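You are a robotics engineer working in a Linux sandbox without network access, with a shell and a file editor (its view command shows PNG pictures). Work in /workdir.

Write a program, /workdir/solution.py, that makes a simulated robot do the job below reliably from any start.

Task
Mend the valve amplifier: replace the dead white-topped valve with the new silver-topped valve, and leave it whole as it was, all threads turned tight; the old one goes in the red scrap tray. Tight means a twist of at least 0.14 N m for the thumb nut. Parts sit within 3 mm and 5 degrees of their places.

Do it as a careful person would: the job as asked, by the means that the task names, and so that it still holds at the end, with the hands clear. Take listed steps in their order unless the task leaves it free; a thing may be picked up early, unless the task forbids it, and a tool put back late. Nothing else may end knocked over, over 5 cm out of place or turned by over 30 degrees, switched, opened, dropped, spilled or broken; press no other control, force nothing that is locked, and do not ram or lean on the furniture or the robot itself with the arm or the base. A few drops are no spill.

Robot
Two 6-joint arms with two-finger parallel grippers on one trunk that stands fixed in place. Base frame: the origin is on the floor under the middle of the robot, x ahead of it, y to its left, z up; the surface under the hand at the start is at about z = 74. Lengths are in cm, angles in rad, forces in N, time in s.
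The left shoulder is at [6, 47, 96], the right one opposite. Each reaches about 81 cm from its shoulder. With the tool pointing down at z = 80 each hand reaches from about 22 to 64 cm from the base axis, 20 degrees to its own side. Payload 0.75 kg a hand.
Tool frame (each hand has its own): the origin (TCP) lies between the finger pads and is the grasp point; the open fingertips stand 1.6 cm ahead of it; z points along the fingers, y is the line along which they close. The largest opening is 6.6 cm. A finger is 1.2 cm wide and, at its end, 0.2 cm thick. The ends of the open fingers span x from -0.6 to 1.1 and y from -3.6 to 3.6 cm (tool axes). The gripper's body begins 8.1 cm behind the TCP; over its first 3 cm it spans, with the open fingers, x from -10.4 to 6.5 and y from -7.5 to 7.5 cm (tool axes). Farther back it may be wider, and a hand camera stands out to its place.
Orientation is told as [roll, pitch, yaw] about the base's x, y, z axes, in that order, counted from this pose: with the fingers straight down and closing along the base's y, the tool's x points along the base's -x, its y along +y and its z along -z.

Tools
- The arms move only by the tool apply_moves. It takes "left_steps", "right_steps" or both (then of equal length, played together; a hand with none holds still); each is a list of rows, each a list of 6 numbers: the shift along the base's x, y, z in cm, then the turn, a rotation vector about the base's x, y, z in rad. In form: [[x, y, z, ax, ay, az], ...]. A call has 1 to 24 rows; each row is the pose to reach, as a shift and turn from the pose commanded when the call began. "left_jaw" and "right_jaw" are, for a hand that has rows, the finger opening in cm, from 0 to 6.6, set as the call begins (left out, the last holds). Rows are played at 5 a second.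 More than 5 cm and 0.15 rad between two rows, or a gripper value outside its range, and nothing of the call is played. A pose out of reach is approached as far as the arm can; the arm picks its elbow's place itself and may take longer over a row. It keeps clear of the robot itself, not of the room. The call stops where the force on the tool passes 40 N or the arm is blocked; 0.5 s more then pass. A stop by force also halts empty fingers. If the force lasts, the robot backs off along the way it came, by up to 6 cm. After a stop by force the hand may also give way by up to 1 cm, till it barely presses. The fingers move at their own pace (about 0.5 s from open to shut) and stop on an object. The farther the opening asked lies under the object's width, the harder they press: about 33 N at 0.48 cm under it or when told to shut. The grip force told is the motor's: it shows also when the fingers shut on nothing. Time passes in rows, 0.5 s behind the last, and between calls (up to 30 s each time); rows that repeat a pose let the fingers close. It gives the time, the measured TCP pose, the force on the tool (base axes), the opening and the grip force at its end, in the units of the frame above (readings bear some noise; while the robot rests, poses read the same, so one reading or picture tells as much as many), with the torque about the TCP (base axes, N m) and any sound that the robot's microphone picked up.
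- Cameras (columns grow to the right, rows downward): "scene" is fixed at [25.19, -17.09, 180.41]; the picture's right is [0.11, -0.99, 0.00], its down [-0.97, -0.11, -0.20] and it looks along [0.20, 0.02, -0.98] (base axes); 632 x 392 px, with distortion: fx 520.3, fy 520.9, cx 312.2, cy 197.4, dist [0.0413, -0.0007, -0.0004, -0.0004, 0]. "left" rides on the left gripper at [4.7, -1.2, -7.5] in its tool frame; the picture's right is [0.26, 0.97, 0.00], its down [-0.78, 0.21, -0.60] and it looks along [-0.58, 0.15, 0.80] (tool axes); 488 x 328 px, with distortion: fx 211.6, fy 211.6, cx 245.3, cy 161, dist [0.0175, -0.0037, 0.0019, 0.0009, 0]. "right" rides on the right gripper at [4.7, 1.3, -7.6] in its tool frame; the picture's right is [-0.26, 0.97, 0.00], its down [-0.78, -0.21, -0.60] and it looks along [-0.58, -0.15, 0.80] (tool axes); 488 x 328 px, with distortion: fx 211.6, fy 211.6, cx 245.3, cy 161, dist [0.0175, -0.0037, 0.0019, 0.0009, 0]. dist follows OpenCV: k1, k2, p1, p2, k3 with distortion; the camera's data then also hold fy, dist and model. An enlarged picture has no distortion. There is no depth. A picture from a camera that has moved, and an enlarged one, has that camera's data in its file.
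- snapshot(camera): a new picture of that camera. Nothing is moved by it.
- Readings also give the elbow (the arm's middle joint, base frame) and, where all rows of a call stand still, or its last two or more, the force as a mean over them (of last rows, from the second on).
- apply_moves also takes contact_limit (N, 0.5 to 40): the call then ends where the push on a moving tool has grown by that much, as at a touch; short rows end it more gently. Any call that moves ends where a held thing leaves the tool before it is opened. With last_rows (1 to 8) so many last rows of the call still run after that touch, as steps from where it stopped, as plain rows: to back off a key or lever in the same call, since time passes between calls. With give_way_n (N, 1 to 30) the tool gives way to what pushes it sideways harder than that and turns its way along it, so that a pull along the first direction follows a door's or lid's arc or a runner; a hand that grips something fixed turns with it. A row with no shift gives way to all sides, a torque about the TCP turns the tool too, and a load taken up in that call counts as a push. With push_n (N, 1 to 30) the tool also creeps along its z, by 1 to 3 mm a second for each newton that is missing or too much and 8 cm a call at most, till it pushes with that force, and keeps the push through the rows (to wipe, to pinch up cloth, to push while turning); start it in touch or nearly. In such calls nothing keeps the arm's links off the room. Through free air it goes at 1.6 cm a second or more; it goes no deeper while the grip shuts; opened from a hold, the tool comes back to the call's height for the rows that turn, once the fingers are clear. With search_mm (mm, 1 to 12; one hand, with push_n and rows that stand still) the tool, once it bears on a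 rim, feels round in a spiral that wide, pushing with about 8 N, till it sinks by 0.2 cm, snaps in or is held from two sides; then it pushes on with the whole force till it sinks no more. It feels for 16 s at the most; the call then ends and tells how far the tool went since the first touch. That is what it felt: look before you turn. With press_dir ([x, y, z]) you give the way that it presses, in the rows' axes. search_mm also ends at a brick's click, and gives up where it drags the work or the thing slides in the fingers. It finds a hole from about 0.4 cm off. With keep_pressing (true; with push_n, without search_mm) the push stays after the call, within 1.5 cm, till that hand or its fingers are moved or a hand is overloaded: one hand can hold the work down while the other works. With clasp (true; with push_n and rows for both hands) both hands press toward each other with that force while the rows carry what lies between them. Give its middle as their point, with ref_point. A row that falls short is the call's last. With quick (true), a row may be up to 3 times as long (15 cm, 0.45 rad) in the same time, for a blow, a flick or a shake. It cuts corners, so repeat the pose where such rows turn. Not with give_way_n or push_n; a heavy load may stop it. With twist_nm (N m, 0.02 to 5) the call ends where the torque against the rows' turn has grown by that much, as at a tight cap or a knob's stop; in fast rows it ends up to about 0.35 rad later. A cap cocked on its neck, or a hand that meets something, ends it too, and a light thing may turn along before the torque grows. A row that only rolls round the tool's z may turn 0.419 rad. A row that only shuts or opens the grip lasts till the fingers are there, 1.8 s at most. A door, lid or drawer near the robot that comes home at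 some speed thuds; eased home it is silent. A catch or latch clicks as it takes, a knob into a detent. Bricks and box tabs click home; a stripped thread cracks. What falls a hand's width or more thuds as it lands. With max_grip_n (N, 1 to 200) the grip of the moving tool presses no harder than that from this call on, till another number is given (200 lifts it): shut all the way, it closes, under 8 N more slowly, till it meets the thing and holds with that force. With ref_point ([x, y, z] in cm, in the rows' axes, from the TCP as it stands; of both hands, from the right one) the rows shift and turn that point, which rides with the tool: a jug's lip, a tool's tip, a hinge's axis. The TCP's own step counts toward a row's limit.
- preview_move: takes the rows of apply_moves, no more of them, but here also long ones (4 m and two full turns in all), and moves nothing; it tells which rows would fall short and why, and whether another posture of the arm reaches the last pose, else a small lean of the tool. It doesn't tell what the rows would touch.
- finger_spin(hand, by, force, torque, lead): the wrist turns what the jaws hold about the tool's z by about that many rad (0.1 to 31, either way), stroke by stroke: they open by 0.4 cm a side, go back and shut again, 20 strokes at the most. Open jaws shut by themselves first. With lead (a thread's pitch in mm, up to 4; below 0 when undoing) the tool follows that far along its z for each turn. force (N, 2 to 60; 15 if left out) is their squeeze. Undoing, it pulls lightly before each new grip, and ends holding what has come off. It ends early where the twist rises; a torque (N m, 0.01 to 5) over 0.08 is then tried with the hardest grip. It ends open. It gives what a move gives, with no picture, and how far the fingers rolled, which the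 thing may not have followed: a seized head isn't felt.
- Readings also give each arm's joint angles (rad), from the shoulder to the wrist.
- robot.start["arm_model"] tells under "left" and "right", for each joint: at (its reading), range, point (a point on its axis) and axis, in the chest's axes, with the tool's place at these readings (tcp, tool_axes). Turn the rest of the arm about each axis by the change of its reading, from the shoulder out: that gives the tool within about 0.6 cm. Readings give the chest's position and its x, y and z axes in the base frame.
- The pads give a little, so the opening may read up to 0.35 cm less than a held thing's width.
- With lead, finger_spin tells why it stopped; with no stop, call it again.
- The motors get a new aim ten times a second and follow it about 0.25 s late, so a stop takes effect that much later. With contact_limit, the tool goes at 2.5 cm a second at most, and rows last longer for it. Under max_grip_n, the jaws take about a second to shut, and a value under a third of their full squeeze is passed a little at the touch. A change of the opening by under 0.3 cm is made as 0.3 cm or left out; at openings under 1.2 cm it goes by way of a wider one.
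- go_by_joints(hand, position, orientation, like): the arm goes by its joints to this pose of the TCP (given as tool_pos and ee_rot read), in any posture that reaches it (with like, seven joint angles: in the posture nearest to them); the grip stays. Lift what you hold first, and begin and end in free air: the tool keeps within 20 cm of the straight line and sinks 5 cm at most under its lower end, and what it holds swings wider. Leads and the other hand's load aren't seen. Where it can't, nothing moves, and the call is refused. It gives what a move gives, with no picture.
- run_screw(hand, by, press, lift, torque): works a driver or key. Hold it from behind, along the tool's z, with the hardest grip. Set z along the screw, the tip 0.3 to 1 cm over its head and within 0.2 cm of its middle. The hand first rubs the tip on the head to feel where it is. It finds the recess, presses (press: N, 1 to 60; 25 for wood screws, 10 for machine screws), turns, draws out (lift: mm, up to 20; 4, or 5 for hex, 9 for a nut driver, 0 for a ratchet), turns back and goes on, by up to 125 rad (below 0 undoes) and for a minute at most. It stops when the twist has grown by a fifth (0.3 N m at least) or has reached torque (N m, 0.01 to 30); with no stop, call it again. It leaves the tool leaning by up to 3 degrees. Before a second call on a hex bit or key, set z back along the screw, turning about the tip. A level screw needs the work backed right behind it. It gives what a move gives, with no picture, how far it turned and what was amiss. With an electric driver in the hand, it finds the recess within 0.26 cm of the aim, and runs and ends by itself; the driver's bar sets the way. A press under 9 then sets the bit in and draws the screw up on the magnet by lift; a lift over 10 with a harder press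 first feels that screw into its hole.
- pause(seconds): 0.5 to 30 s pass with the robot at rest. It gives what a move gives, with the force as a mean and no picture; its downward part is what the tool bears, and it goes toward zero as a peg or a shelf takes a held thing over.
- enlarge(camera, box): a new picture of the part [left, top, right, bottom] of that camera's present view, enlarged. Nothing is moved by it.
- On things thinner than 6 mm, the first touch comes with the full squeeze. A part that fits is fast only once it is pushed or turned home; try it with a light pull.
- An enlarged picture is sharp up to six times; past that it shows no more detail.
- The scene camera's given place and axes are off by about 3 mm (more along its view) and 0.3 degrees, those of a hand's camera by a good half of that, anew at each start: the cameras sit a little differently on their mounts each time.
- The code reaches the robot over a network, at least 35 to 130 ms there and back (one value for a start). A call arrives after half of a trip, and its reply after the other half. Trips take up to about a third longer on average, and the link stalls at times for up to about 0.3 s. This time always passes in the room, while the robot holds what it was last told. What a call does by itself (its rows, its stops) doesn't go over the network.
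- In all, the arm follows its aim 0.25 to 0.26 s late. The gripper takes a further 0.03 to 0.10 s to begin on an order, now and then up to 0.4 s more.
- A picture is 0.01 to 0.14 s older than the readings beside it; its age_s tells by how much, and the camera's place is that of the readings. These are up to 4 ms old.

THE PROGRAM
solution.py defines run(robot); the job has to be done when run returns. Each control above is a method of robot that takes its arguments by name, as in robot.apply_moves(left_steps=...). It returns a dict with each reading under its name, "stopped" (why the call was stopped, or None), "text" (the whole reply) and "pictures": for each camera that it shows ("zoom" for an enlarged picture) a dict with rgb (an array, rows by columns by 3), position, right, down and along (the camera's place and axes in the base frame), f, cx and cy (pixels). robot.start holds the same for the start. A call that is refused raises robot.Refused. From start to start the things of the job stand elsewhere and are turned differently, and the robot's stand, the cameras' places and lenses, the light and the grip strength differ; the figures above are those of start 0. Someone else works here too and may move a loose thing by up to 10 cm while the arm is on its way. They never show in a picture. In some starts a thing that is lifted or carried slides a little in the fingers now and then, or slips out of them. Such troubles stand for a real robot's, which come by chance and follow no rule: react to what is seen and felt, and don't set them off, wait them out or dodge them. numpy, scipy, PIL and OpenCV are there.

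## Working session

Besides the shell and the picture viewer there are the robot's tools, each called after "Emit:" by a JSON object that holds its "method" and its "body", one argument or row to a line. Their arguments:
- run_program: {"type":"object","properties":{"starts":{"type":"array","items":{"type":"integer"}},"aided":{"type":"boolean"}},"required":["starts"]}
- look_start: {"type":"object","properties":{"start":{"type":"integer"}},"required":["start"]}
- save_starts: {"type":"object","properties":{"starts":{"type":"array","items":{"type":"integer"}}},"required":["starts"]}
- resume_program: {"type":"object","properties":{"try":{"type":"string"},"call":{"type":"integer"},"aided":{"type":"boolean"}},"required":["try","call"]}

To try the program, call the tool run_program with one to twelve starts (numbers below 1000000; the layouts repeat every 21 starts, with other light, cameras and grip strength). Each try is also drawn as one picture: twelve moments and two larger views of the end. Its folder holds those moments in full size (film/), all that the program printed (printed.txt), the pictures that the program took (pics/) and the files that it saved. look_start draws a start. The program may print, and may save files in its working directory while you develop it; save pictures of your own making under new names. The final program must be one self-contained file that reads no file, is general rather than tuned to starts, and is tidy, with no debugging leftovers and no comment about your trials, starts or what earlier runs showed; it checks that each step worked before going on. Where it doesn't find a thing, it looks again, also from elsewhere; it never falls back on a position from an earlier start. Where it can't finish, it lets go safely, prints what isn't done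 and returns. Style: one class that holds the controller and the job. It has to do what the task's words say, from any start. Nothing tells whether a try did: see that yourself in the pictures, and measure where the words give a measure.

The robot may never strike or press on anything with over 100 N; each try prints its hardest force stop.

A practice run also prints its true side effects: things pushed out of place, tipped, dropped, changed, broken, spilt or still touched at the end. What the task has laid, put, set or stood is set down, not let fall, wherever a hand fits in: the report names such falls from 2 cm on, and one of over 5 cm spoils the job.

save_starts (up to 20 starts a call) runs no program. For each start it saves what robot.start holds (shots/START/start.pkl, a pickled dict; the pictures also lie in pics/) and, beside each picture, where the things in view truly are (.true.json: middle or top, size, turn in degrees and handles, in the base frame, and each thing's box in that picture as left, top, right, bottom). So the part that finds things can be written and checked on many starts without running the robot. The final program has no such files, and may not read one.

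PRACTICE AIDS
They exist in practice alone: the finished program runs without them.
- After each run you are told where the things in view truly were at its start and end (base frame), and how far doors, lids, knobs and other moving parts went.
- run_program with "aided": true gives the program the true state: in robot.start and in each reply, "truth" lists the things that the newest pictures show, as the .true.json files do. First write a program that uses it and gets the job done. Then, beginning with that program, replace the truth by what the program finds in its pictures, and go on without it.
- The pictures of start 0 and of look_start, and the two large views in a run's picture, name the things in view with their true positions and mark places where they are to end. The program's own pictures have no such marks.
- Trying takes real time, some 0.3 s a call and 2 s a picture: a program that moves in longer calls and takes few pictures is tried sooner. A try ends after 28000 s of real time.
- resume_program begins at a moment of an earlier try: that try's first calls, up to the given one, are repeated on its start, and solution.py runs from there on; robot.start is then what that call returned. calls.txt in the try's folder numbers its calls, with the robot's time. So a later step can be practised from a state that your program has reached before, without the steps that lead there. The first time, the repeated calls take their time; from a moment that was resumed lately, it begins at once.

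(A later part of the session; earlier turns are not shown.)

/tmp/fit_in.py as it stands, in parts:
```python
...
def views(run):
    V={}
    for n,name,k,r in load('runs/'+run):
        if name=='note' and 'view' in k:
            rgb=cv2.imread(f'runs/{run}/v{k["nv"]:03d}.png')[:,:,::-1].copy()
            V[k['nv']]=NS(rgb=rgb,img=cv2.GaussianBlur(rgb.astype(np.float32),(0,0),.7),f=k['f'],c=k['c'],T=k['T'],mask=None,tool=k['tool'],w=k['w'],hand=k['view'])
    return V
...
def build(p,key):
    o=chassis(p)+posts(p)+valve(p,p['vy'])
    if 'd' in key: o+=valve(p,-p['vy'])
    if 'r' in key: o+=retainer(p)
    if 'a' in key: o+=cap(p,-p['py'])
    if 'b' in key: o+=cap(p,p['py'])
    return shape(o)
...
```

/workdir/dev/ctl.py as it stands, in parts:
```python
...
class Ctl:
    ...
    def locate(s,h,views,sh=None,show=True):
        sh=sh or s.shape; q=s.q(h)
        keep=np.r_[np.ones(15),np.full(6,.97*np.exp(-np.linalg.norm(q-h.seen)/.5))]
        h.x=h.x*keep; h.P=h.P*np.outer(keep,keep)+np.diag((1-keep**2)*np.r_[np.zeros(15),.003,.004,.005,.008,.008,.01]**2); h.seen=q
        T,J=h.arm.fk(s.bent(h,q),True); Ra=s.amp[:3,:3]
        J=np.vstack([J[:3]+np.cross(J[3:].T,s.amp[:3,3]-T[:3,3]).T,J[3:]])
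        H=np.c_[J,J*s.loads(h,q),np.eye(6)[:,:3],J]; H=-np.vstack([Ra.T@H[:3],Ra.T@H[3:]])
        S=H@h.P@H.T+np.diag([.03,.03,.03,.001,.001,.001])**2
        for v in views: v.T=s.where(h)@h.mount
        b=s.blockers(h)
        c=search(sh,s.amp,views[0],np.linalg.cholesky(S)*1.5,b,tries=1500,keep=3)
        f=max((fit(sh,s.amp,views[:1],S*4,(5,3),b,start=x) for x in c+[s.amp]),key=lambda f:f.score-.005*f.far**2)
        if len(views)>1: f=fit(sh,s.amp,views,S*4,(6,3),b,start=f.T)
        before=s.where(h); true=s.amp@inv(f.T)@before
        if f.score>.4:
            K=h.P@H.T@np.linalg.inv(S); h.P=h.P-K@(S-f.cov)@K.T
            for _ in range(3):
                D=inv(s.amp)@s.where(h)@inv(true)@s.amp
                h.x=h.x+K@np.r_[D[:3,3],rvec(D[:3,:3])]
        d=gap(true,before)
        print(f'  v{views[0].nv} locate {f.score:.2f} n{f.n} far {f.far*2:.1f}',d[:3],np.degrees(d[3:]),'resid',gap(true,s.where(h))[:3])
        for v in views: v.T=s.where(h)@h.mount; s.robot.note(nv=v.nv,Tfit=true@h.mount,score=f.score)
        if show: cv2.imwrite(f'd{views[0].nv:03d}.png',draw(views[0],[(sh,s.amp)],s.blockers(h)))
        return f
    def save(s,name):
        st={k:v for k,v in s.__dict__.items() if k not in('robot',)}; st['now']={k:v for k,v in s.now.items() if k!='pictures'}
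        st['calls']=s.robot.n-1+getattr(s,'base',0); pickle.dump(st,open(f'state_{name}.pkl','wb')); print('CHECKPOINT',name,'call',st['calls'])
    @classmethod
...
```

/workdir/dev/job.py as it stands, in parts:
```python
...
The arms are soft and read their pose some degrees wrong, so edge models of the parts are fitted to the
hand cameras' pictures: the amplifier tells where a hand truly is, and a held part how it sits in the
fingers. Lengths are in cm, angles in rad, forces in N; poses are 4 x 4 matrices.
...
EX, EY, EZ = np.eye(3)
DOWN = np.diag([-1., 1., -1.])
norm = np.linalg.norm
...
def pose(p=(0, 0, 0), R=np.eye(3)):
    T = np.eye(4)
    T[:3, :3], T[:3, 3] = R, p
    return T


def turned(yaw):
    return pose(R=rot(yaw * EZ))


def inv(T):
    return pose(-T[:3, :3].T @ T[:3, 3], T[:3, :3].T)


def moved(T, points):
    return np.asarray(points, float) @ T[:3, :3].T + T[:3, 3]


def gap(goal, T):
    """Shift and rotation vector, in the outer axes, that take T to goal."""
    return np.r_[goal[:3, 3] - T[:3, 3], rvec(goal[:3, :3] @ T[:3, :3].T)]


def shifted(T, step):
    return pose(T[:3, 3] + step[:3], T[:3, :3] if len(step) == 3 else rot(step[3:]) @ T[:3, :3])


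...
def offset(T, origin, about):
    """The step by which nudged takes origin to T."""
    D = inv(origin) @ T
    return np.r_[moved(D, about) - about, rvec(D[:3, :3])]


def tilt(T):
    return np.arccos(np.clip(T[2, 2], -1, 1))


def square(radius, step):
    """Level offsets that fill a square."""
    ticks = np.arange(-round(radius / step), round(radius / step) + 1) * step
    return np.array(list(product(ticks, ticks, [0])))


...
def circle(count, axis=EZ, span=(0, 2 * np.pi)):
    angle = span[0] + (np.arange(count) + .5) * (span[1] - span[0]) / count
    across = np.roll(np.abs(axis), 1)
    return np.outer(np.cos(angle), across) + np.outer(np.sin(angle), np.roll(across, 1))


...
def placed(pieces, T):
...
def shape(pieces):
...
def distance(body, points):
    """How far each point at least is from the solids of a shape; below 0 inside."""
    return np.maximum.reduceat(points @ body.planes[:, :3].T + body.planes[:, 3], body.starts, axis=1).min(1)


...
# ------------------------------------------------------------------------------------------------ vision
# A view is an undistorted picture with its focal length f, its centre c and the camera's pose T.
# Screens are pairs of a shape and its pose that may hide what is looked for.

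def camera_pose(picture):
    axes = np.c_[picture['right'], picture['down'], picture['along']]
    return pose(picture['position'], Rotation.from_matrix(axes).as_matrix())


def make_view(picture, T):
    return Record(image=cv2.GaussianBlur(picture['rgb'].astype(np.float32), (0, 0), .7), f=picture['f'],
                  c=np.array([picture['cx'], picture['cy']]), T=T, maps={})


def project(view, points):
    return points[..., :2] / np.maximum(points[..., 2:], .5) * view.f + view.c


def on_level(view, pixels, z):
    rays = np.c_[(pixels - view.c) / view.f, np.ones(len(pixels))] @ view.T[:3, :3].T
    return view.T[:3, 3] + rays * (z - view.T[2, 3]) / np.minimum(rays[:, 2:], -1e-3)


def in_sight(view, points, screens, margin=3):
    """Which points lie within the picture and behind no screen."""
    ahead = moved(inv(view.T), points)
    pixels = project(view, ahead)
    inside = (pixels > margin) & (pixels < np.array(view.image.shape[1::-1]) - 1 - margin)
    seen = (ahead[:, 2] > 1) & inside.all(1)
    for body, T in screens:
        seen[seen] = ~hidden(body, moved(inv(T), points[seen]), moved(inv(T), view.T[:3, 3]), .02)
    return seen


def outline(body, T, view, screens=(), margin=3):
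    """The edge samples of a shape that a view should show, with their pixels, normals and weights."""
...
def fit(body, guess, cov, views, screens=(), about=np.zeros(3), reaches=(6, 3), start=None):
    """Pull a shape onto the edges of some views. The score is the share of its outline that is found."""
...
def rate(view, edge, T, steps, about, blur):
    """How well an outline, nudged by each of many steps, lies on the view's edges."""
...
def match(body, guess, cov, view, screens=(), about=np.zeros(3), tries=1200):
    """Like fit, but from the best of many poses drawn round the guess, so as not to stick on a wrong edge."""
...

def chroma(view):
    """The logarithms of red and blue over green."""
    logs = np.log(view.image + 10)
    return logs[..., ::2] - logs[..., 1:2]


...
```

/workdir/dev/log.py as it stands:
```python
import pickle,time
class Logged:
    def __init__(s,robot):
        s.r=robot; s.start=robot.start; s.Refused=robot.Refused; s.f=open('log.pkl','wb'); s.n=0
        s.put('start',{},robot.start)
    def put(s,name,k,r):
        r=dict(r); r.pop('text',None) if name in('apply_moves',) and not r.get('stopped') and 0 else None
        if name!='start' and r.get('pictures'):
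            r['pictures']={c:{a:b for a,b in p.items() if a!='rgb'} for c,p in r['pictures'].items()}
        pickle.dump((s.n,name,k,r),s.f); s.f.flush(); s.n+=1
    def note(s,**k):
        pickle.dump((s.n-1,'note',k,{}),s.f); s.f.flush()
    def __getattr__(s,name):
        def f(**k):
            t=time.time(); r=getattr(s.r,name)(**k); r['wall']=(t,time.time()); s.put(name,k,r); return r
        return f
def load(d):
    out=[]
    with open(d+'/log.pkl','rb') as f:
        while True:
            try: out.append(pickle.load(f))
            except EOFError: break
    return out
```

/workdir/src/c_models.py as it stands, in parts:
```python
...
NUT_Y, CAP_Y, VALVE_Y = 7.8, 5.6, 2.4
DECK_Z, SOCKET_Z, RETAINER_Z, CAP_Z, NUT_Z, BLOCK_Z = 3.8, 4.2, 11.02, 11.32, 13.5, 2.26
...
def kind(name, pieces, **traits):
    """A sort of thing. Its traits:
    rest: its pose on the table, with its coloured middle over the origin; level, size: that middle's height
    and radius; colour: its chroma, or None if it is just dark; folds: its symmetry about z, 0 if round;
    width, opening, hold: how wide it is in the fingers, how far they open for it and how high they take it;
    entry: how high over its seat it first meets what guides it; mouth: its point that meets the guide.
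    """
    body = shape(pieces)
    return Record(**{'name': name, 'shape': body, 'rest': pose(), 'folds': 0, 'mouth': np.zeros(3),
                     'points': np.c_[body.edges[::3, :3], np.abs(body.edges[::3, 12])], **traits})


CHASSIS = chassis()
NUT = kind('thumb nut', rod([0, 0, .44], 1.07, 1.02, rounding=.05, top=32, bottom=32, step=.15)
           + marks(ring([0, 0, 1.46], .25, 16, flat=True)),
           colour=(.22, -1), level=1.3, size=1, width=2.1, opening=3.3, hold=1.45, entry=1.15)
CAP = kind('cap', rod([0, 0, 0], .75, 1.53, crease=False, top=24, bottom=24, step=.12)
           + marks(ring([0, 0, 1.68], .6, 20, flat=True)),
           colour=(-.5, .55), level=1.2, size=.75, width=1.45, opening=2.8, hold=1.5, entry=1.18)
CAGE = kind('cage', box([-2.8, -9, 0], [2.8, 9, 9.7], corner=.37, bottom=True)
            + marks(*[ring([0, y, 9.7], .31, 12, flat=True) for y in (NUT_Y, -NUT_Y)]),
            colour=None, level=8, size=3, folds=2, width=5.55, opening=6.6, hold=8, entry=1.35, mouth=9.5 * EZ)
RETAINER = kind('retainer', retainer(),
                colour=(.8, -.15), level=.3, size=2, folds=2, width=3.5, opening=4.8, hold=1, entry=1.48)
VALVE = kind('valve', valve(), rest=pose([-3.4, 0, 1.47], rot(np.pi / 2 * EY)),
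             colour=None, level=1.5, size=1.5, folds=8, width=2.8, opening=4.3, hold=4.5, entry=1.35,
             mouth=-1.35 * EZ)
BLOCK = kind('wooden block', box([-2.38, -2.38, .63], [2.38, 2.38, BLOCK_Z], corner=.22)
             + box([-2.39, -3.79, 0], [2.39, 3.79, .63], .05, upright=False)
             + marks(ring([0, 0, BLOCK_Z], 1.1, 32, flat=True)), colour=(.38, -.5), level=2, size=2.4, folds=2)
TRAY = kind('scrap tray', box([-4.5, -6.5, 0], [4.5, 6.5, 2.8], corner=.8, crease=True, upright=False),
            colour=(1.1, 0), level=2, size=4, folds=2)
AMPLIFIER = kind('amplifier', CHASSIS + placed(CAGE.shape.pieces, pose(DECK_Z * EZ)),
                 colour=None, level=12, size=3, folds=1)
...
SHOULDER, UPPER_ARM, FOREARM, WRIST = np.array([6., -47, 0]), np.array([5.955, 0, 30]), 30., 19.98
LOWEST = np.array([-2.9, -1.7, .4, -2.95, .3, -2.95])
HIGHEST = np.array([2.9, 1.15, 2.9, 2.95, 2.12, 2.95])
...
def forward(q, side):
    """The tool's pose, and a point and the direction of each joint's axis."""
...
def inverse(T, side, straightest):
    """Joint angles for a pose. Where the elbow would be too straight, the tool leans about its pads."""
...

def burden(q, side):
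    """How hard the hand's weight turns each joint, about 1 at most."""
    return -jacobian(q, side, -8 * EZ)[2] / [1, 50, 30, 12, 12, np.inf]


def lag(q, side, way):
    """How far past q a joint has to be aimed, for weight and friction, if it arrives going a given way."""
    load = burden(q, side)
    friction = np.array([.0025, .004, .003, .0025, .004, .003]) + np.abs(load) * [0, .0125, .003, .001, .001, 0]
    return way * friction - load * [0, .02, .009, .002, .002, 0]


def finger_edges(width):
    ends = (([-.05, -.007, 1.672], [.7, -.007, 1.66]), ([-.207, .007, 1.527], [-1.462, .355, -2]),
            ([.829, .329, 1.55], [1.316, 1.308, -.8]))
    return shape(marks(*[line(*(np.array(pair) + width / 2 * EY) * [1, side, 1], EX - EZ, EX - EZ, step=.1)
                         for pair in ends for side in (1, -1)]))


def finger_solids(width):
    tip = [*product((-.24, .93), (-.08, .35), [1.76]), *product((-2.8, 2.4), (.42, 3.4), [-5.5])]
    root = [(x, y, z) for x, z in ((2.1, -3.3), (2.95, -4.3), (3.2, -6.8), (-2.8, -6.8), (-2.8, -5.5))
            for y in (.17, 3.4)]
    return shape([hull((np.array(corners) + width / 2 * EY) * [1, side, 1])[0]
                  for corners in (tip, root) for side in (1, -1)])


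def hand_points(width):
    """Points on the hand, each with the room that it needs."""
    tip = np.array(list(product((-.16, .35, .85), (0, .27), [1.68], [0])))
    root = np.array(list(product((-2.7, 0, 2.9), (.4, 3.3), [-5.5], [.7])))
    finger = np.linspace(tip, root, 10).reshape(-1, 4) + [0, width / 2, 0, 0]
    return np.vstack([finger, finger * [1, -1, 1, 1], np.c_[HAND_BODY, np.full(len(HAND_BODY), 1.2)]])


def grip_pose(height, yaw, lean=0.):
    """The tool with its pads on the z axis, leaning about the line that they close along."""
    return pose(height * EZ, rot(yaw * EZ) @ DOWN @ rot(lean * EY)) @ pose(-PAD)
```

```bash
cd /workdir; python3 - <<'E'
import sys; sys.path.insert(0,'dev')
from log import load
import numpy as np
np.set_printoptions(precision=3,suppress=True,linewidth=200)
L=[x for x in load('runs/013_start13') if x[1]!='note']
for n,name,a,r in L:
    if 19<=n<=24 and name=='apply_moves':
        print(n,np.array(a['right_steps'][-1]),len(a['right_steps']),a.get('right_jaw'),r['right_tool_pos'],r['right_ee_rot'],r['right_contact_force'],[l for l in r['text'].split('\n') if 'reach' in l or 'command' in l], [k for k in r if 'reach' in k])
E
```

```text
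19 [ -8.927   1.559 -17.619  -0.03    0.031  -0.006] 9 None [37.17, -18.33, 77.57] [-0.024, -0.04, 1.51] [-11.9, -8.4, 25.4] [] []
20 [-0.   -0.   -0.25  0.   -0.   -0.  ] 1 None [37.2, -18.28, 77.54] [-0.028, -0.044, 1.506] [-13.5, -9.0, 29.2] [] []
21 [0. 0. 0. 0. 0. 0.] 2 3.2 [37.22, -18.15, 77.58] [-0.035, -0.045, 1.492] [2.4, 1.7, 1.5] ["right hand out of reach, approached as far as the arm can: row 1 (row 1: the arm can't take that pose from this posture; short by 0.0 cm and 0.07 rad)"] ['right hand out of reach, approached as far as the arm can']
22 [ 0.584  0.374  5.246  0.025 -0.02  -0.001] 2 None [37.04, -18.82, 79.98] [-0.04, -0.059, 1.494] [5.0, 3.9, -6.2] [] []
24 [-0.472 -0.289 13.184  0.004  0.002  0.008] 5 None [36.62, -19.11, 92.84] [-0.037, -0.061, 1.503] [-0.3, 1.6, -4.8] [] []
```

```bash
cd /workdir; python3 - <<'E'
s=open('/workdir/src/d_vision.py').read()
s=s[:s.index('def chroma(view)')]
s=s.replace('''# A view is an undistorted picture with its focal length f, its centre c and the camera's pose T.
# Screens are pairs of a shape and its pose that may hide what is looked for.''','''# A view is an undistorted picture with its focal length f, its centre c, its colour cast and the camera's
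# pose T. Screens are pairs of a shape and its pose that may hide what is looked for.''')
s=s.replace('def make_view(picture, T):','def make_view(picture, T, cast):').replace("T=T, maps={})","T=T, cast=cast, maps={})")
s=s[:s.index('def on_level')]+s[s.index('def in_sight'):]
s+='''def chroma(rgb):
    """The logarithms of red and blue over green."""
    logs = np.log(rgb + 10.)
    return logs[..., ::2] - logs[..., 1:2]


def colour_cast(rgb):
    """The chroma of a picture that shows mostly the grey table and the black fingers."""
    pixels = rgb.reshape(-1, 3)
    return np.median(chroma(pixels[pixels.sum(1) > pixels.sum(1).mean()]), axis=0)


def tint(view, points, colour):
    """How much of a colour, or of darkness, a view shows at some points, from 0 to 1."""
    pixels = np.round(project(view, moved(inv(view.T), points))).astype(int)
    rgb = view.image[pixels[:, 1], pixels[:, 0]]
    if colour is None:
        return np.clip(1.6 - 2 * rgb.sum(1) / np.percentile(view.image[::4, ::4].sum(2), 70), 0, 1)
    colour = np.array(colour) / np.dot(colour, colour)
    along, across = ((chroma(rgb) - view.cast) @ np.c_[colour, colour @ [[0, 1], [-1, 0]]]).T
    return np.clip(along, 0, 1) * np.exp(-(across / (.35 * np.maximum(along, .6))) ** 2)


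def doubt(T, shifts, turns):
    """A covariance for a part at T, in its own axes, from spreads along and about the outer axes."""
    axes = np.kron(np.eye(2), T[:3, :3])
    return axes.T @ np.diag(np.r_[shifts, turns] ** 2) @ axes


def seek(sort, view, screens, centre, radius, slack=1):
    """The best fit of a thing that rests on the table within a square; slack widens its height and tilt."""
    step = max(.3, sort.size / 4)
    grid = square(radius, step) + [centre[0], centre[1], sort.level]
    seen, heat = in_sight(view, grid, screens), np.zeros(len(grid), np.float32)
    heat[seen] = tint(view, grid[seen], sort.colour)
    heat = cv2.GaussianBlur(heat.reshape(round(len(grid) ** .5), -1), (0, 0), .6 * sort.size / step)
    peaks = np.flatnonzero((heat == cv2.dilate(heat, np.ones((7, 7), np.uint8))) & (heat > .2))
    yaws = np.arange(0, 2 * np.pi / sort.folds, np.pi / 12) if sort.folds else [0]
    offsets, rated = square(sort.size * 1.2, sort.size * .2), []
    for peak in peaks[np.argsort(-heat.flat[peaks])[:5]]:
        for yaw in yaws:
            T = pose(grid[peak] * [1, 1, 0]) @ turned(yaw) @ sort.rest
            edge = outline(sort.shape, T, view, screens)
            if len(edge.points) >= 12:
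                blur = int(np.clip(.2 * sort.size * view.f / norm(view.T[:3, 3] - grid[peak]), 2, 7))
                merit = rate(view, edge, T, np.c_[offsets @ T[:3, :3], 0 * offsets], np.zeros(3), blur)
                rated.append((merit.max(), shifted(T, offsets[merit.argmax()])))
    spreads = [.2 * sort.size, .2 * sort.size, .2 * slack], [.006 * slack, .006 * slack, .1 if sort.folds else .001]
    fits = [match(sort.shape, T, doubt(T, *spreads), view, screens, sort.middle, tries=400)
            for _, T in sorted(rated, key=lambda item: -item[0])[:5]]
    return max(fits, key=lambda found: found.score, default=Record(score=0))


'''
open('/workdir/src/d_vision.py','w').write(s)
s=open('/workdir/src/c_models.py').read()
s=s.replace('''    body = shape(pieces)
    return Record(**{'name': name, 'shape': body, 'rest': pose(), 'folds': 0, 'mouth': np.zeros(3),
''','''    body = shape(pieces)
    return Record(**{'name': name, 'shape': body, 'rest': pose(), 'folds': 0, 'mouth': np.zeros(3),
                     'middle': (body.edges[:, :3].min(0) + body.edges[:, :3].max(0)) / 2,
''')
s=s.replace("size=1.5, folds=8,","size=1.5, folds=1,")
open('/workdir/src/c_models.py','w').write(s)
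E
cat > src/e_control.py <<'E'
# ------------------------------------------------------------------------------------------------- robot
# A Kalman filter holds, for each arm, its joints' zero errors, their bending under weight, its shoulder's
# place and what is left over in the present posture, and last the amplifier's place and heading.

TABLE = 74 * EZ
ARM_DOUBT = np.array([.012, .025, .03, .03, .04, .03, 0, .015, .015, .02, .03, 0, .4, .4, .3])
POSTURE_DOUBT = np.array([.003, .004, .005, .008, .008, .01])
COMPLIANCE = np.array([0, 3e-5, 3e-5, 0, 0, 0])
ROLL = np.eye(6)[5]


class Trouble(Exception):
    """A step did not go as it should."""


class Mender:
    def __init__(self, robot):
        self.robot, self.now = robot, robot.start
        self.state = np.zeros(46)
        self.cov = np.diag(np.r_[ARM_DOUBT, POSTURE_DOUBT, ARM_DOUBT, POSTURE_DOUBT, np.zeros(4)] ** 2)
        self.right, self.left = self.new_hand('right', 1), self.new_hand('left', -1)
        self.hands = self.right, self.left
        self.things, self.fixtures = {}, []

    def new_hand(self, name, side):
        picture = self.now['pictures'][name]
        read = pose(self.now[name + '_tool_pos'],
                    Rotation.from_euler('xyz', self.now[name + '_ee_rot']).as_matrix() @ DOWN)
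        return Record(name=name, side=side, slot=0 if side > 0 else 21,
                      shoulder=SHOULDER * [1, side, 1] + self.now['chest position'],
                      mount=inv(read) @ camera_pose(picture), f=picture['f'], cast=colour_cast(picture['rgb']),
                      c=np.array([picture['cx'], picture['cy']]), size=np.array(picture['rgb'].shape[1::-1]),
                      command=None, way=np.zeros(6), adrift=True, held=None, taken=None, grip=None)

    # ------------------------------------------------------------------------------- where the hands are

    def joints(self, hand):
        return np.delete(self.now[hand.name + '_joint angles'], 2)

    def width(self, hand):
        return self.now[hand.name + '_grip_width']

    def bench(self, state=None):
        """The bench frame in the robot's base frame."""
        state = self.state if state is None else state
        return pose(TABLE + state[42:45]) @ turned(state[45])

    def errors(self, hand, q, state):
        """An arm's shoulder in the bench frame, and how far its joints truly are from their readings q."""
        own = state[hand.slot:hand.slot + 21]
        return (inv(self.bench(state)) @ pose(hand.shoulder + own[12:15]),
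                own[:6] + own[6:12] * burden(q, hand.side) + own[15:])

    def where(self, hand, q=None, state=None):
        """The tool's true pose in the bench frame."""
        q = self.joints(hand) if q is None else q
        shoulder, bend = self.errors(hand, q, self.state if state is None else state)
        return shoulder @ forward(q + bend, hand.side)[0]

    def solve(self, hand, goal):
        """The joint readings with which the tool is truly at goal."""
        q = self.joints(hand)
        for _ in range(3):
            shoulder, bend = self.errors(hand, q, self.state)
            q = inverse(inv(shoulder) @ goal, hand.side, LOWEST[2] + .02 + bend[2]) - bend
        return q

    def forget_posture(self, hand, turn):
        """Let the errors that belong to one posture fade, after the joints have turned so far."""
        keep, fresh, span = np.ones(46), np.zeros(46), slice(hand.slot + 15, hand.slot + 21)
        keep[span], fresh[span] = np.exp(-turn / .5), POSTURE_DOUBT ** 2
        self.state = self.state * keep
        self.cov = self.cov * np.outer(keep, keep) + np.diag(fresh * (1 - keep ** 2))

    # -------------------------------------------------------------------------------------------- moving

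    def act(self, control, **arguments):
        before = [self.joints(hand) for hand in self.hands]
        self.now = getattr(self.robot, control)(**arguments)
        for hand, q in zip(self.hands, before):
            self.forget_posture(hand, norm(self.joints(hand) - q))

    def anchor(self, hand):
        """Command the pose that a hand is in, so that later rows count from a known command."""
        q = self.joints(hand)
        command = q + lag(q, hand.side, 0)
        T = forward(command, hand.side)[0]
        self.act('go_by_joints', hand=hand.name, position=list(T[:3, 3] + hand.shoulder),
                 orientation=list(Rotation.from_matrix(T[:3, :3] @ DOWN).as_euler('xyz')),
                 like=list(np.insert(command, 2, 0)))
        hand.command, hand.way, hand.adrift = command, np.zeros(6), False

    def play(self, hand, commands, jaw=None, **options):
        """Send joint commands as rows, split where they are too long."""
        rows, last = [], hand.command
        for command in commands:
            step = gap(forward(command, hand.side)[0], forward(last, hand.side)[0])
            rolls_only = np.allclose(command[:5], last[:5])
            parts = abs(command[5] - last[5]) / .4 if rolls_only else max(norm(step[:3]) / 4.5, norm(step[3:]) / .135)
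            rows += list(np.linspace(last, command, int(parts) + 2)[1:])
            last = command
        if jaw is not None:
            options[hand.name + '_jaw'] = jaw
        for first in range(0, len(rows), 24):
            batch, origin = rows[first:first + 24], forward(hand.command, hand.side)[0]
            options[hand.name + '_steps'] = [list(gap(forward(row, hand.side)[0], origin)) for row in batch]
            self.act('apply_moves', **options)
            hand.command = batch[-1]
            if self.now['stopped'] or 'out of reach' in self.now['text']:
                hand.command, hand.way, hand.adrift = self.joints(hand), np.zeros(6), True
                raise Trouble(f'the {hand.name} arm was stopped ({self.now["stopped"] or "out of reach"})')

    def follow(self, hand, path, **options):
        """Take the joints along a path of readings, allowing for weight and friction."""
        commands, last = [], self.joints(hand)
        for q in path:
            moving = np.abs(q - last) > .0012
            hand.way, last = np.where(moving, np.sign(q - last), hand.way), np.where(moving, q, last)
            commands.append(q + lag(q, hand.side, hand.way))
        self.play(hand, commands, **options)

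    def inch(self, hand, change, rows=2):
        """Turn some joints a little, while friction keeps the others exactly where they are."""
        q, moving = self.joints(hand), np.abs(change) > .0008
        way = np.where(moving, np.sign(change), hand.way)
        command = hand.command + lag(q, hand.side, way) - lag(q, hand.side, hand.way)
        hand.way = way
        self.play(hand, np.linspace(command, command + change * moving, rows + 1)[1:])

    def straight(self, hand, start, goal, pace):
        step = gap(goal, start)
        count = int(max(norm(step[:3]) / pace, norm(step[3:]) / min(.11, .06 * pace))) + 1
        return [self.solve(hand, shifted(start, step * (k + 1) / count)) for k in range(count)]

    def glide(self, hand, goal, pace=1., **options):
        """Move in a straight line, by pace cm a row."""
        path = self.straight(hand, self.where(hand), goal, pace)
        if not (within_range(path, .07) and np.abs(np.diff([self.joints(hand)] + path, axis=0)).max() < 1):
            raise Trouble(f'the {hand.name} arm cannot go straight there')
        self.follow(hand, path, **options)

    def rise(self, hand, height, pace=1.5):
        self.glide(hand, shifted(self.where(hand), height * EZ), pace)

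    def set_jaw(self, hand, opening, **options):
        self.play(hand, [hand.command] * 2, jaw=opening, **options)

    def roll(self, hand, angle, **options):
        """Turn the last joint to an angle."""
        self.play(hand, [hand.command + ROLL * (angle - hand.command[5])], **options)

    # ------------------------------------------------------------------------------------------ planning

    def scene(self, without=None, fitted_only=False):
        """The shape of all that is known to stand on the bench."""
        pieces = list(self.fixtures)
        for thing in self.things.values():
            if thing.T is not None and thing is not without and (thing.fitted or not fitted_only):
                pieces += placed(thing.sort.shape.pieces, thing.T)
        return shape(pieces)

    def clearance(self, points, T, scene):
        """The room to spare round some points of a hand at T."""
        spots, room = moved(T, points[:, :3]), points[:, 3]
        low = spots[:, 2] < 19
        spare = (distance(scene, spots[low]) - room[low]).min() if low.any() and len(scene.planes) else 4
        return min(spare, (spots[:, 2] - room).min())

    def travel(self, hand, goal, jaw=None):
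        """Go to a pose by the joints, over whatever stands in between."""
        if hand.adrift:
            self.anchor(hand)
        here, scene, points = self.where(hand), self.scene(), hand_points(max(self.width(hand), jaw or 0))
        if hand.held:
            load = hand.held.sort.points
            points = np.vstack([points, np.c_[moved(hand.grip, load[:, :3]), load[:, 3]]])
        for level in range(0, 36, 2):
            up, over = (shifted(T, max(0, level - T[2, 3]) * EZ) for T in (here, goal))
            lift = self.straight(hand, here, up, 2.5) if level > here[2, 3] else []
            drop = self.straight(hand, over, goal, 2) if level > goal[2, 3] else []
            first, last = (lift or [self.joints(hand)])[-1], self.solve(hand, over)
            count = int(max(norm(over[:3, 3] - up[:3, 3]) / 3, np.abs(last - first).max() / .12)) + 2
            swing = list(np.linspace(first, last, count))
            if within_range(lift + swing + drop, .07) and all(
                    self.clearance(points, self.where(hand, q), scene) > 1.4 for q in swing):
                return self.follow(hand, lift + swing[not lift:] + swing[-1:] * bool(drop) + drop, jaw=jaw)
        raise Trouble(f'the {hand.name} arm has no free way')

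    def in_front(self, x, y, z, yaw=0., lean=0.):
        """A pose of the tool given in the robot's base frame, leaning the way that its camera looks."""
        return inv(self.bench()) @ pose([x, y, z]) @ grip_pose(0, yaw, -lean)

    def stand_by(self, hand):
        self.travel(hand, self.in_front(27, -40 * hand.side, 104, .3 * hand.side), jaw=6.6)

E
python3 - <<'E'
s=open('/workdir/src/c_models.py').read()
s=s.replace('''def burden(q, side):''','''def within_range(q, slack=0.):
    return bool(np.all((np.array(q) > LOWEST - slack) & (np.array(q) < HIGHEST + slack)))


def burden(q, side):''')
open('/workdir/src/c_models.py','w').write(s)
E
cat > src/f_sensing.py <<'E'
    # -------------------------------------------------------------------------------------------- seeing

    def look(self, hand, focus=None, radius=None):
        """A view from a hand's camera: all of it, or enlarged to a ball round a point."""
        T, corners = self.where(hand) @ hand.mount, np.r_[0, 0, hand.size]
        if focus is not None:
            ahead = moved(inv(T), focus)
            half = np.clip(radius * hand.f / max(ahead[2], 1) / hand.size[1], 1 / 12, 1 / 2) * hand.size
            middle = np.clip(project(hand, ahead), half, hand.size - half)
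            corners = np.r_[middle - half, middle + half]
        reply = self.robot.enlarge(camera=hand.name, box=[round(corner) for corner in corners])
        return make_view(reply['pictures']['zoom'], T, hand.cast)

    def screens(self, hand, held=True):
        T = self.where(hand)
        screens = [(finger_solids(self.width(hand)), T)]
        return screens + [(hand.held.sort.shape, T @ hand.grip)] if held and hand.held else screens

    def calibrate(self, hand):
        """Find where the camera sits on the hand, from the fingers in its picture."""
        T = self.where(hand)
        view = self.look(hand, moved(T, EZ), 3.5)
        cov = np.diag([.17, .17, .17, .002, .002, .002]) ** 2
        found = match(finger_edges(self.width(hand)), T, cov, view, about=hand.mount[:3, 3])
        if found.score > .5:
            hand.mount = inv(found.T) @ view.T
        return found

    def locate(self, hand, views, slack=1.):
        """Learn where a hand is from how the amplifier shows in its views."""
        believed, origin = self.where(hand), np.zeros(3)

        def apparent(state):
            return offset(believed @ inv(self.where(hand, state=state)), pose(), origin)

        self.cov[42:, 42:] += np.diag([.01, .01, 0, .0007]) ** 2
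        H = np.array([apparent(self.state + 1e-4 * change) / 1e-4 for change in np.eye(46)]).T
        S = H @ self.cov @ H.T + np.diag([.03, .03, .03, .001, .001, .001]) ** 2
        body, screens = self.scene(fitted_only=True), self.screens(hand)
        screens += [(thing.sort.shape, thing.T) for thing in self.things.values()
                    if thing.T is not None and not thing.fitted]
        found = match(body, pose(), S * slack ** 2, views[0], screens)
        if len(views) > 1:
            found = fit(body, pose(), 4 * S * slack ** 2, views, screens, start=found.T)
        found.good = found.score > .42 and found.support > 25
        if found.good:
            gain = self.cov @ H.T @ np.linalg.inv(S)
            after = np.linalg.inv(np.linalg.inv(found.cov) + np.linalg.inv(S) * (1 - .25 / slack ** 2))
            self.cov = self.cov - gain @ (S - after) @ gain.T
            for _ in range(3):
                remaining = self.where(hand) @ inv(believed) @ found.T
                self.state = self.state + gain @ offset(remaining, pose(), origin)
        for view in views:
            view.T = self.where(hand) @ hand.mount
        return found

    def spot(self, hand, thing, view, spread=.35):
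        """Measure a thing that should stand near its known place."""
        sort, screens = thing.sort, self.screens(hand) + [(self.scene(without=thing), pose())]
        cov = doubt(thing.T, [spread, spread, .1], [.005, .005, spread / 6 if sort.folds else .001])
        found = match(sort.shape, thing.T, cov, view, screens, sort.middle, tries=600)
        found.good = found.score > .5
        if found.good:
            thing.T = found.T
        return found

    def lookouts(self, hand):
        """Poses from which a hand's camera sees the table in front of the robot."""
        return [self.in_front(x, -y * hand.side, 108, 0, lean)
                for x, y in ((33, 14), (35, 36)) for lean in (.26, -.08)]

    def find_amplifier(self, hand):
        for lookout in self.lookouts(hand):
            self.travel(hand, lookout, jaw=6.6)
            view = self.look(hand)
            found = seek(AMPLIFIER, view, self.screens(hand), view.T[:2, 3] + [20, 0], 36, slack=7)
            if found.score > .45:
                T = self.bench() @ found.T
                self.state[42:] = T[0, 3], T[1, 3], 0, np.arctan2(T[1, 0], T[0, 0])
                self.cov[42:, 42:] = np.diag([3, 3, .5, .05]) ** 2
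                return view
        raise Trouble('the amplifier was not found')

E
cat > src/h_job.py <<'E'
    # ----------------------------------------------------------------------------------------------- job

    def add(self, name, sort, seat=None):
        self.things[name] = Record(name=name, sort=sort, seat=seat, T=seat, fitted=seat is not None)

    def survey(self):
        for hand in self.left, self.right:
            self.stand_by(hand) if hand is self.left else self.travel(hand, self.lookouts(hand)[1], jaw=6.6)
            self.calibrate(hand)
        hand = self.right
        view = self.find_amplifier(hand)
        self.fixtures = CHASSIS
        self.add('cage', CAGE, pose(DECK_Z * EZ))
        self.add('retainer', RETAINER, pose(RETAINER_Z * EZ))
        for name, side in ('right', -1), ('left', 1):
            self.add(name + ' nut', NUT, pose([0, side * NUT_Y, NUT_Z]))
            self.add(name + ' cap', CAP, pose([0, side * CAP_Y, CAP_Z]))
            self.add(name + ' valve', VALVE, pose([0, side * VALVE_Y, SOCKET_Z]))
        view.T = self.where(hand) @ hand.mount
        self.locate(hand, [view])

E
cat > dev/harness.py <<'E'

# ================================================================ development harness
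import pickle, time, sys, os
np.set_printoptions(precision=2, suppress=True, linewidth=200)
SORTS = {k.name: k for k in (NUT, CAP, CAGE, RETAINER, VALVE, BLOCK, TRAY, AMPLIFIER)}
class Logged:
    def __init__(s, robot):
        s.r = robot; s.start = robot.start; s.Refused = robot.Refused; s.f = open('log.pkl', 'wb'); s.n = 0; s.truth = None
        s.put('start', {}, robot.start)
    def put(s, name, k, r):
        r = dict(r); r.pop('pictures', None)
        pickle.dump((s.n, name, k, r), s.f); s.f.flush(); s.n += 1
    def note(s, **k):
        pickle.dump((s.n - 1, 'note', k, {}), s.f); s.f.flush()
    def __getattr__(s, name):
        def f(**k):
            r = getattr(s.r, name)(**k); s.put(name, k, r)
            if name == 'enlarge': s.truth = r.get('truth')
            if r.get('heard'): print('     heard:', r['heard'], 'call', s.n - 1)
            if r.get('stopped') or 'out of reach' in r['text']:
                print('     STOPPED:', r['stopped'], [l for l in r['text'].split('\n') if not l.startswith(('left_', 'right_', 'chest'))])
            return r
        return f
def draw(view, items, colours=((0, 255, 0), (255, 0, 255), (0, 255, 255))):
    im = np.ascontiguousarray(view.rgb[:, :, ::-1]).copy()
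    for (body, T, screens), c in zip(items, colours):
        for u in outline(body, T, view, screens).pixels: cv2.circle(im, (int(u[0] * 8), int(u[1] * 8)), 4, c, -1, cv2.LINE_AA, 3)
    return im
_make_view = make_view
def make_view(picture, T, cast):
    v = _make_view(picture, T, cast); v.rgb = picture['rgb']; return v
_seek = seek
def seek(sort, view, screens, *a, **k):
    t = time.time(); f = _seek(sort, view, screens, *a, **k)
    print(f'  v{view.nv} seek {sort.name} {f.score:.2f}', *((f.T[:3, 3], f.T[:3, 2], f'n{f.support:.0f}') if f.score else ()), f'{time.time()-t:.1f}s')
    if f.score: cv2.imwrite(f's{view.nv:03d}{sort.name[:2]}.jpg', draw(view, [(sort.shape, f.T, screens)]))
    return f
class Dev(Mender):
    nv = 0; base = 0
    def say(self, *a): print(f'[{self.now["time"]:.0f}s c{self.robot.n - 1 + self.base}]', *a)
    def look(self, hand, focus=None, radius=None):
        v = super().look(hand, focus, radius); v.nv = self.nv; self.nv += 1; self.last = v
        cv2.imwrite(f'v{v.nv:03d}.png', v.rgb[:, :, ::-1])
        self.robot.note(nv=v.nv, view=hand.name, T=v.T, tool=self.where(hand), w=self.width(hand), f=v.f, c=v.c, cast=v.cast, bench=self.bench(), mount=hand.mount,
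                        held=hand.held and hand.held.name, grip=hand.grip, things={n: (t.sort.name, t.T, t.fitted) for n, t in self.things.items()})
        return v
    def calibrate(self, hand):
        m = hand.mount; f = super().calibrate(hand); print('  mount', hand.name, f'{f.score:.2f}', hand.mount[:3, 3] - m[:3, 3]); return f
    def locate(self, hand, views, *a, **k):
        before = self.where(hand); t = time.time(); f = super().locate(hand, views, *a, **k); d = gap(inv(f.T) @ before, before)
        print(f'  v{views[0].nv} locate {hand.name[0]} {f.score:.2f} n{f.support:.0f} far {f.surprise*2:.1f}', d[:3], np.degrees(d[3:]).round(1), '' if f.good else 'BAD')
        for v in views:
            self.robot.note(nv=v.nv, Tfit=v.T, score=f.score, good=f.good)
            cv2.imwrite(f'd{v.nv:03d}.jpg', draw(v, [(self.scene(fitted_only=True), pose() if f.good else f.T, self.screens(hand))]))
        return f
    def spot(self, hand, thing, view, *a, **k):
        T = thing.T; f = super().spot(hand, thing, view, *a, **k); d = gap(f.T, T)
        print(f'  v{view.nv} spot {thing.name} {f.score:.2f} n{f.support:.0f}', f.T[:3, 3], 'by', d[:3], np.degrees(d[3:]).round(1), '' if f.good else 'BAD')
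        cv2.imwrite(f'p{view.nv:03d}.jpg', draw(view, [(thing.sort.shape, f.T, self.screens(hand))]))
        return f
    def save(self, name):
        st = {k: v for k, v in self.__dict__.items() if k not in ('robot', 'last')}; st['now'] = {k: v for k, v in self.now.items() if k != 'pictures'}
        st['base'] = self.robot.n - 1 + self.base; pickle.dump(st, open(f'state_{name}.pkl', 'wb')); self.say('CHECKPOINT', name)
    @classmethod
    def resume(cls, robot, path):
        s = cls.__new__(cls); s.__dict__.update(pickle.load(open(path, 'rb'))); s.robot = robot
        for t in s.things.values(): t.sort = SORTS[t.sort.name]
        if s.fixtures: s.fixtures = CHASSIS
        return s
    def true(self, *words):
        for t in self.robot.truth or []:
            if any(w in t['name'] for w in words): print('     truth', t['name'], np.array(t['centre']) - self.bench()[:3, 3], t.get('yaw'), t.get('tilt'))
E
cat > dev/build.sh <<'E'
#!/bin/bash
# build.sh [experiment file]: dev solution = sources + harness + experiment
cd /workdir; cat src/[a-h]_*.py > dev/job.py; cat dev/job.py dev/harness.py > dev/devjob.py
if [ -n "$1" ]; then cat dev/devjob.py $1 > solution.py; python3 -m py_compile solution.py; fi
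E
chmod +x dev/build.sh
cat > /tmp/exp.py <<'E'
def run(robot):
    s = Dev(Logged(robot)); s.survey(); h = s.right; s.say('bench', s.bench()[:3, 3], s.state[45])
    for k, T in enumerate(s.lookouts(h)):
        if k: s.travel(h, T)
        v = s.look(h); s.locate(h, [v]); sc = s.screens(h) + [(s.scene(), pose())]
        for sort in VALVE, BLOCK, TRAY:
            f = seek(sort, v, sc, [0, -10], 40)
            if f.score > .4 and f.score > getattr(s.things.get(sort.name), 'score', 0):
                s.add(sort.name, sort); s.things[sort.name].T = f.T; s.things[sort.name].score = f.score
        s.true('silver', 'tray')
    s.save('a')
    if 'valve' in s.things:
        t = s.things['valve']; p = moved(t.T, 3 * EZ)
        for yaw, z in (0, 22), (1.5, 18):
            s.travel(h, pose([p[0], p[1], z]) @ grip_pose(0, yaw)); v = s.look(h); s.locate(h, [v]); s.spot(h, t, s.look(h, p, 5)); s.true('silver')
E
dev/build.sh /tmp/exp.py
```

```text
(no output)
```

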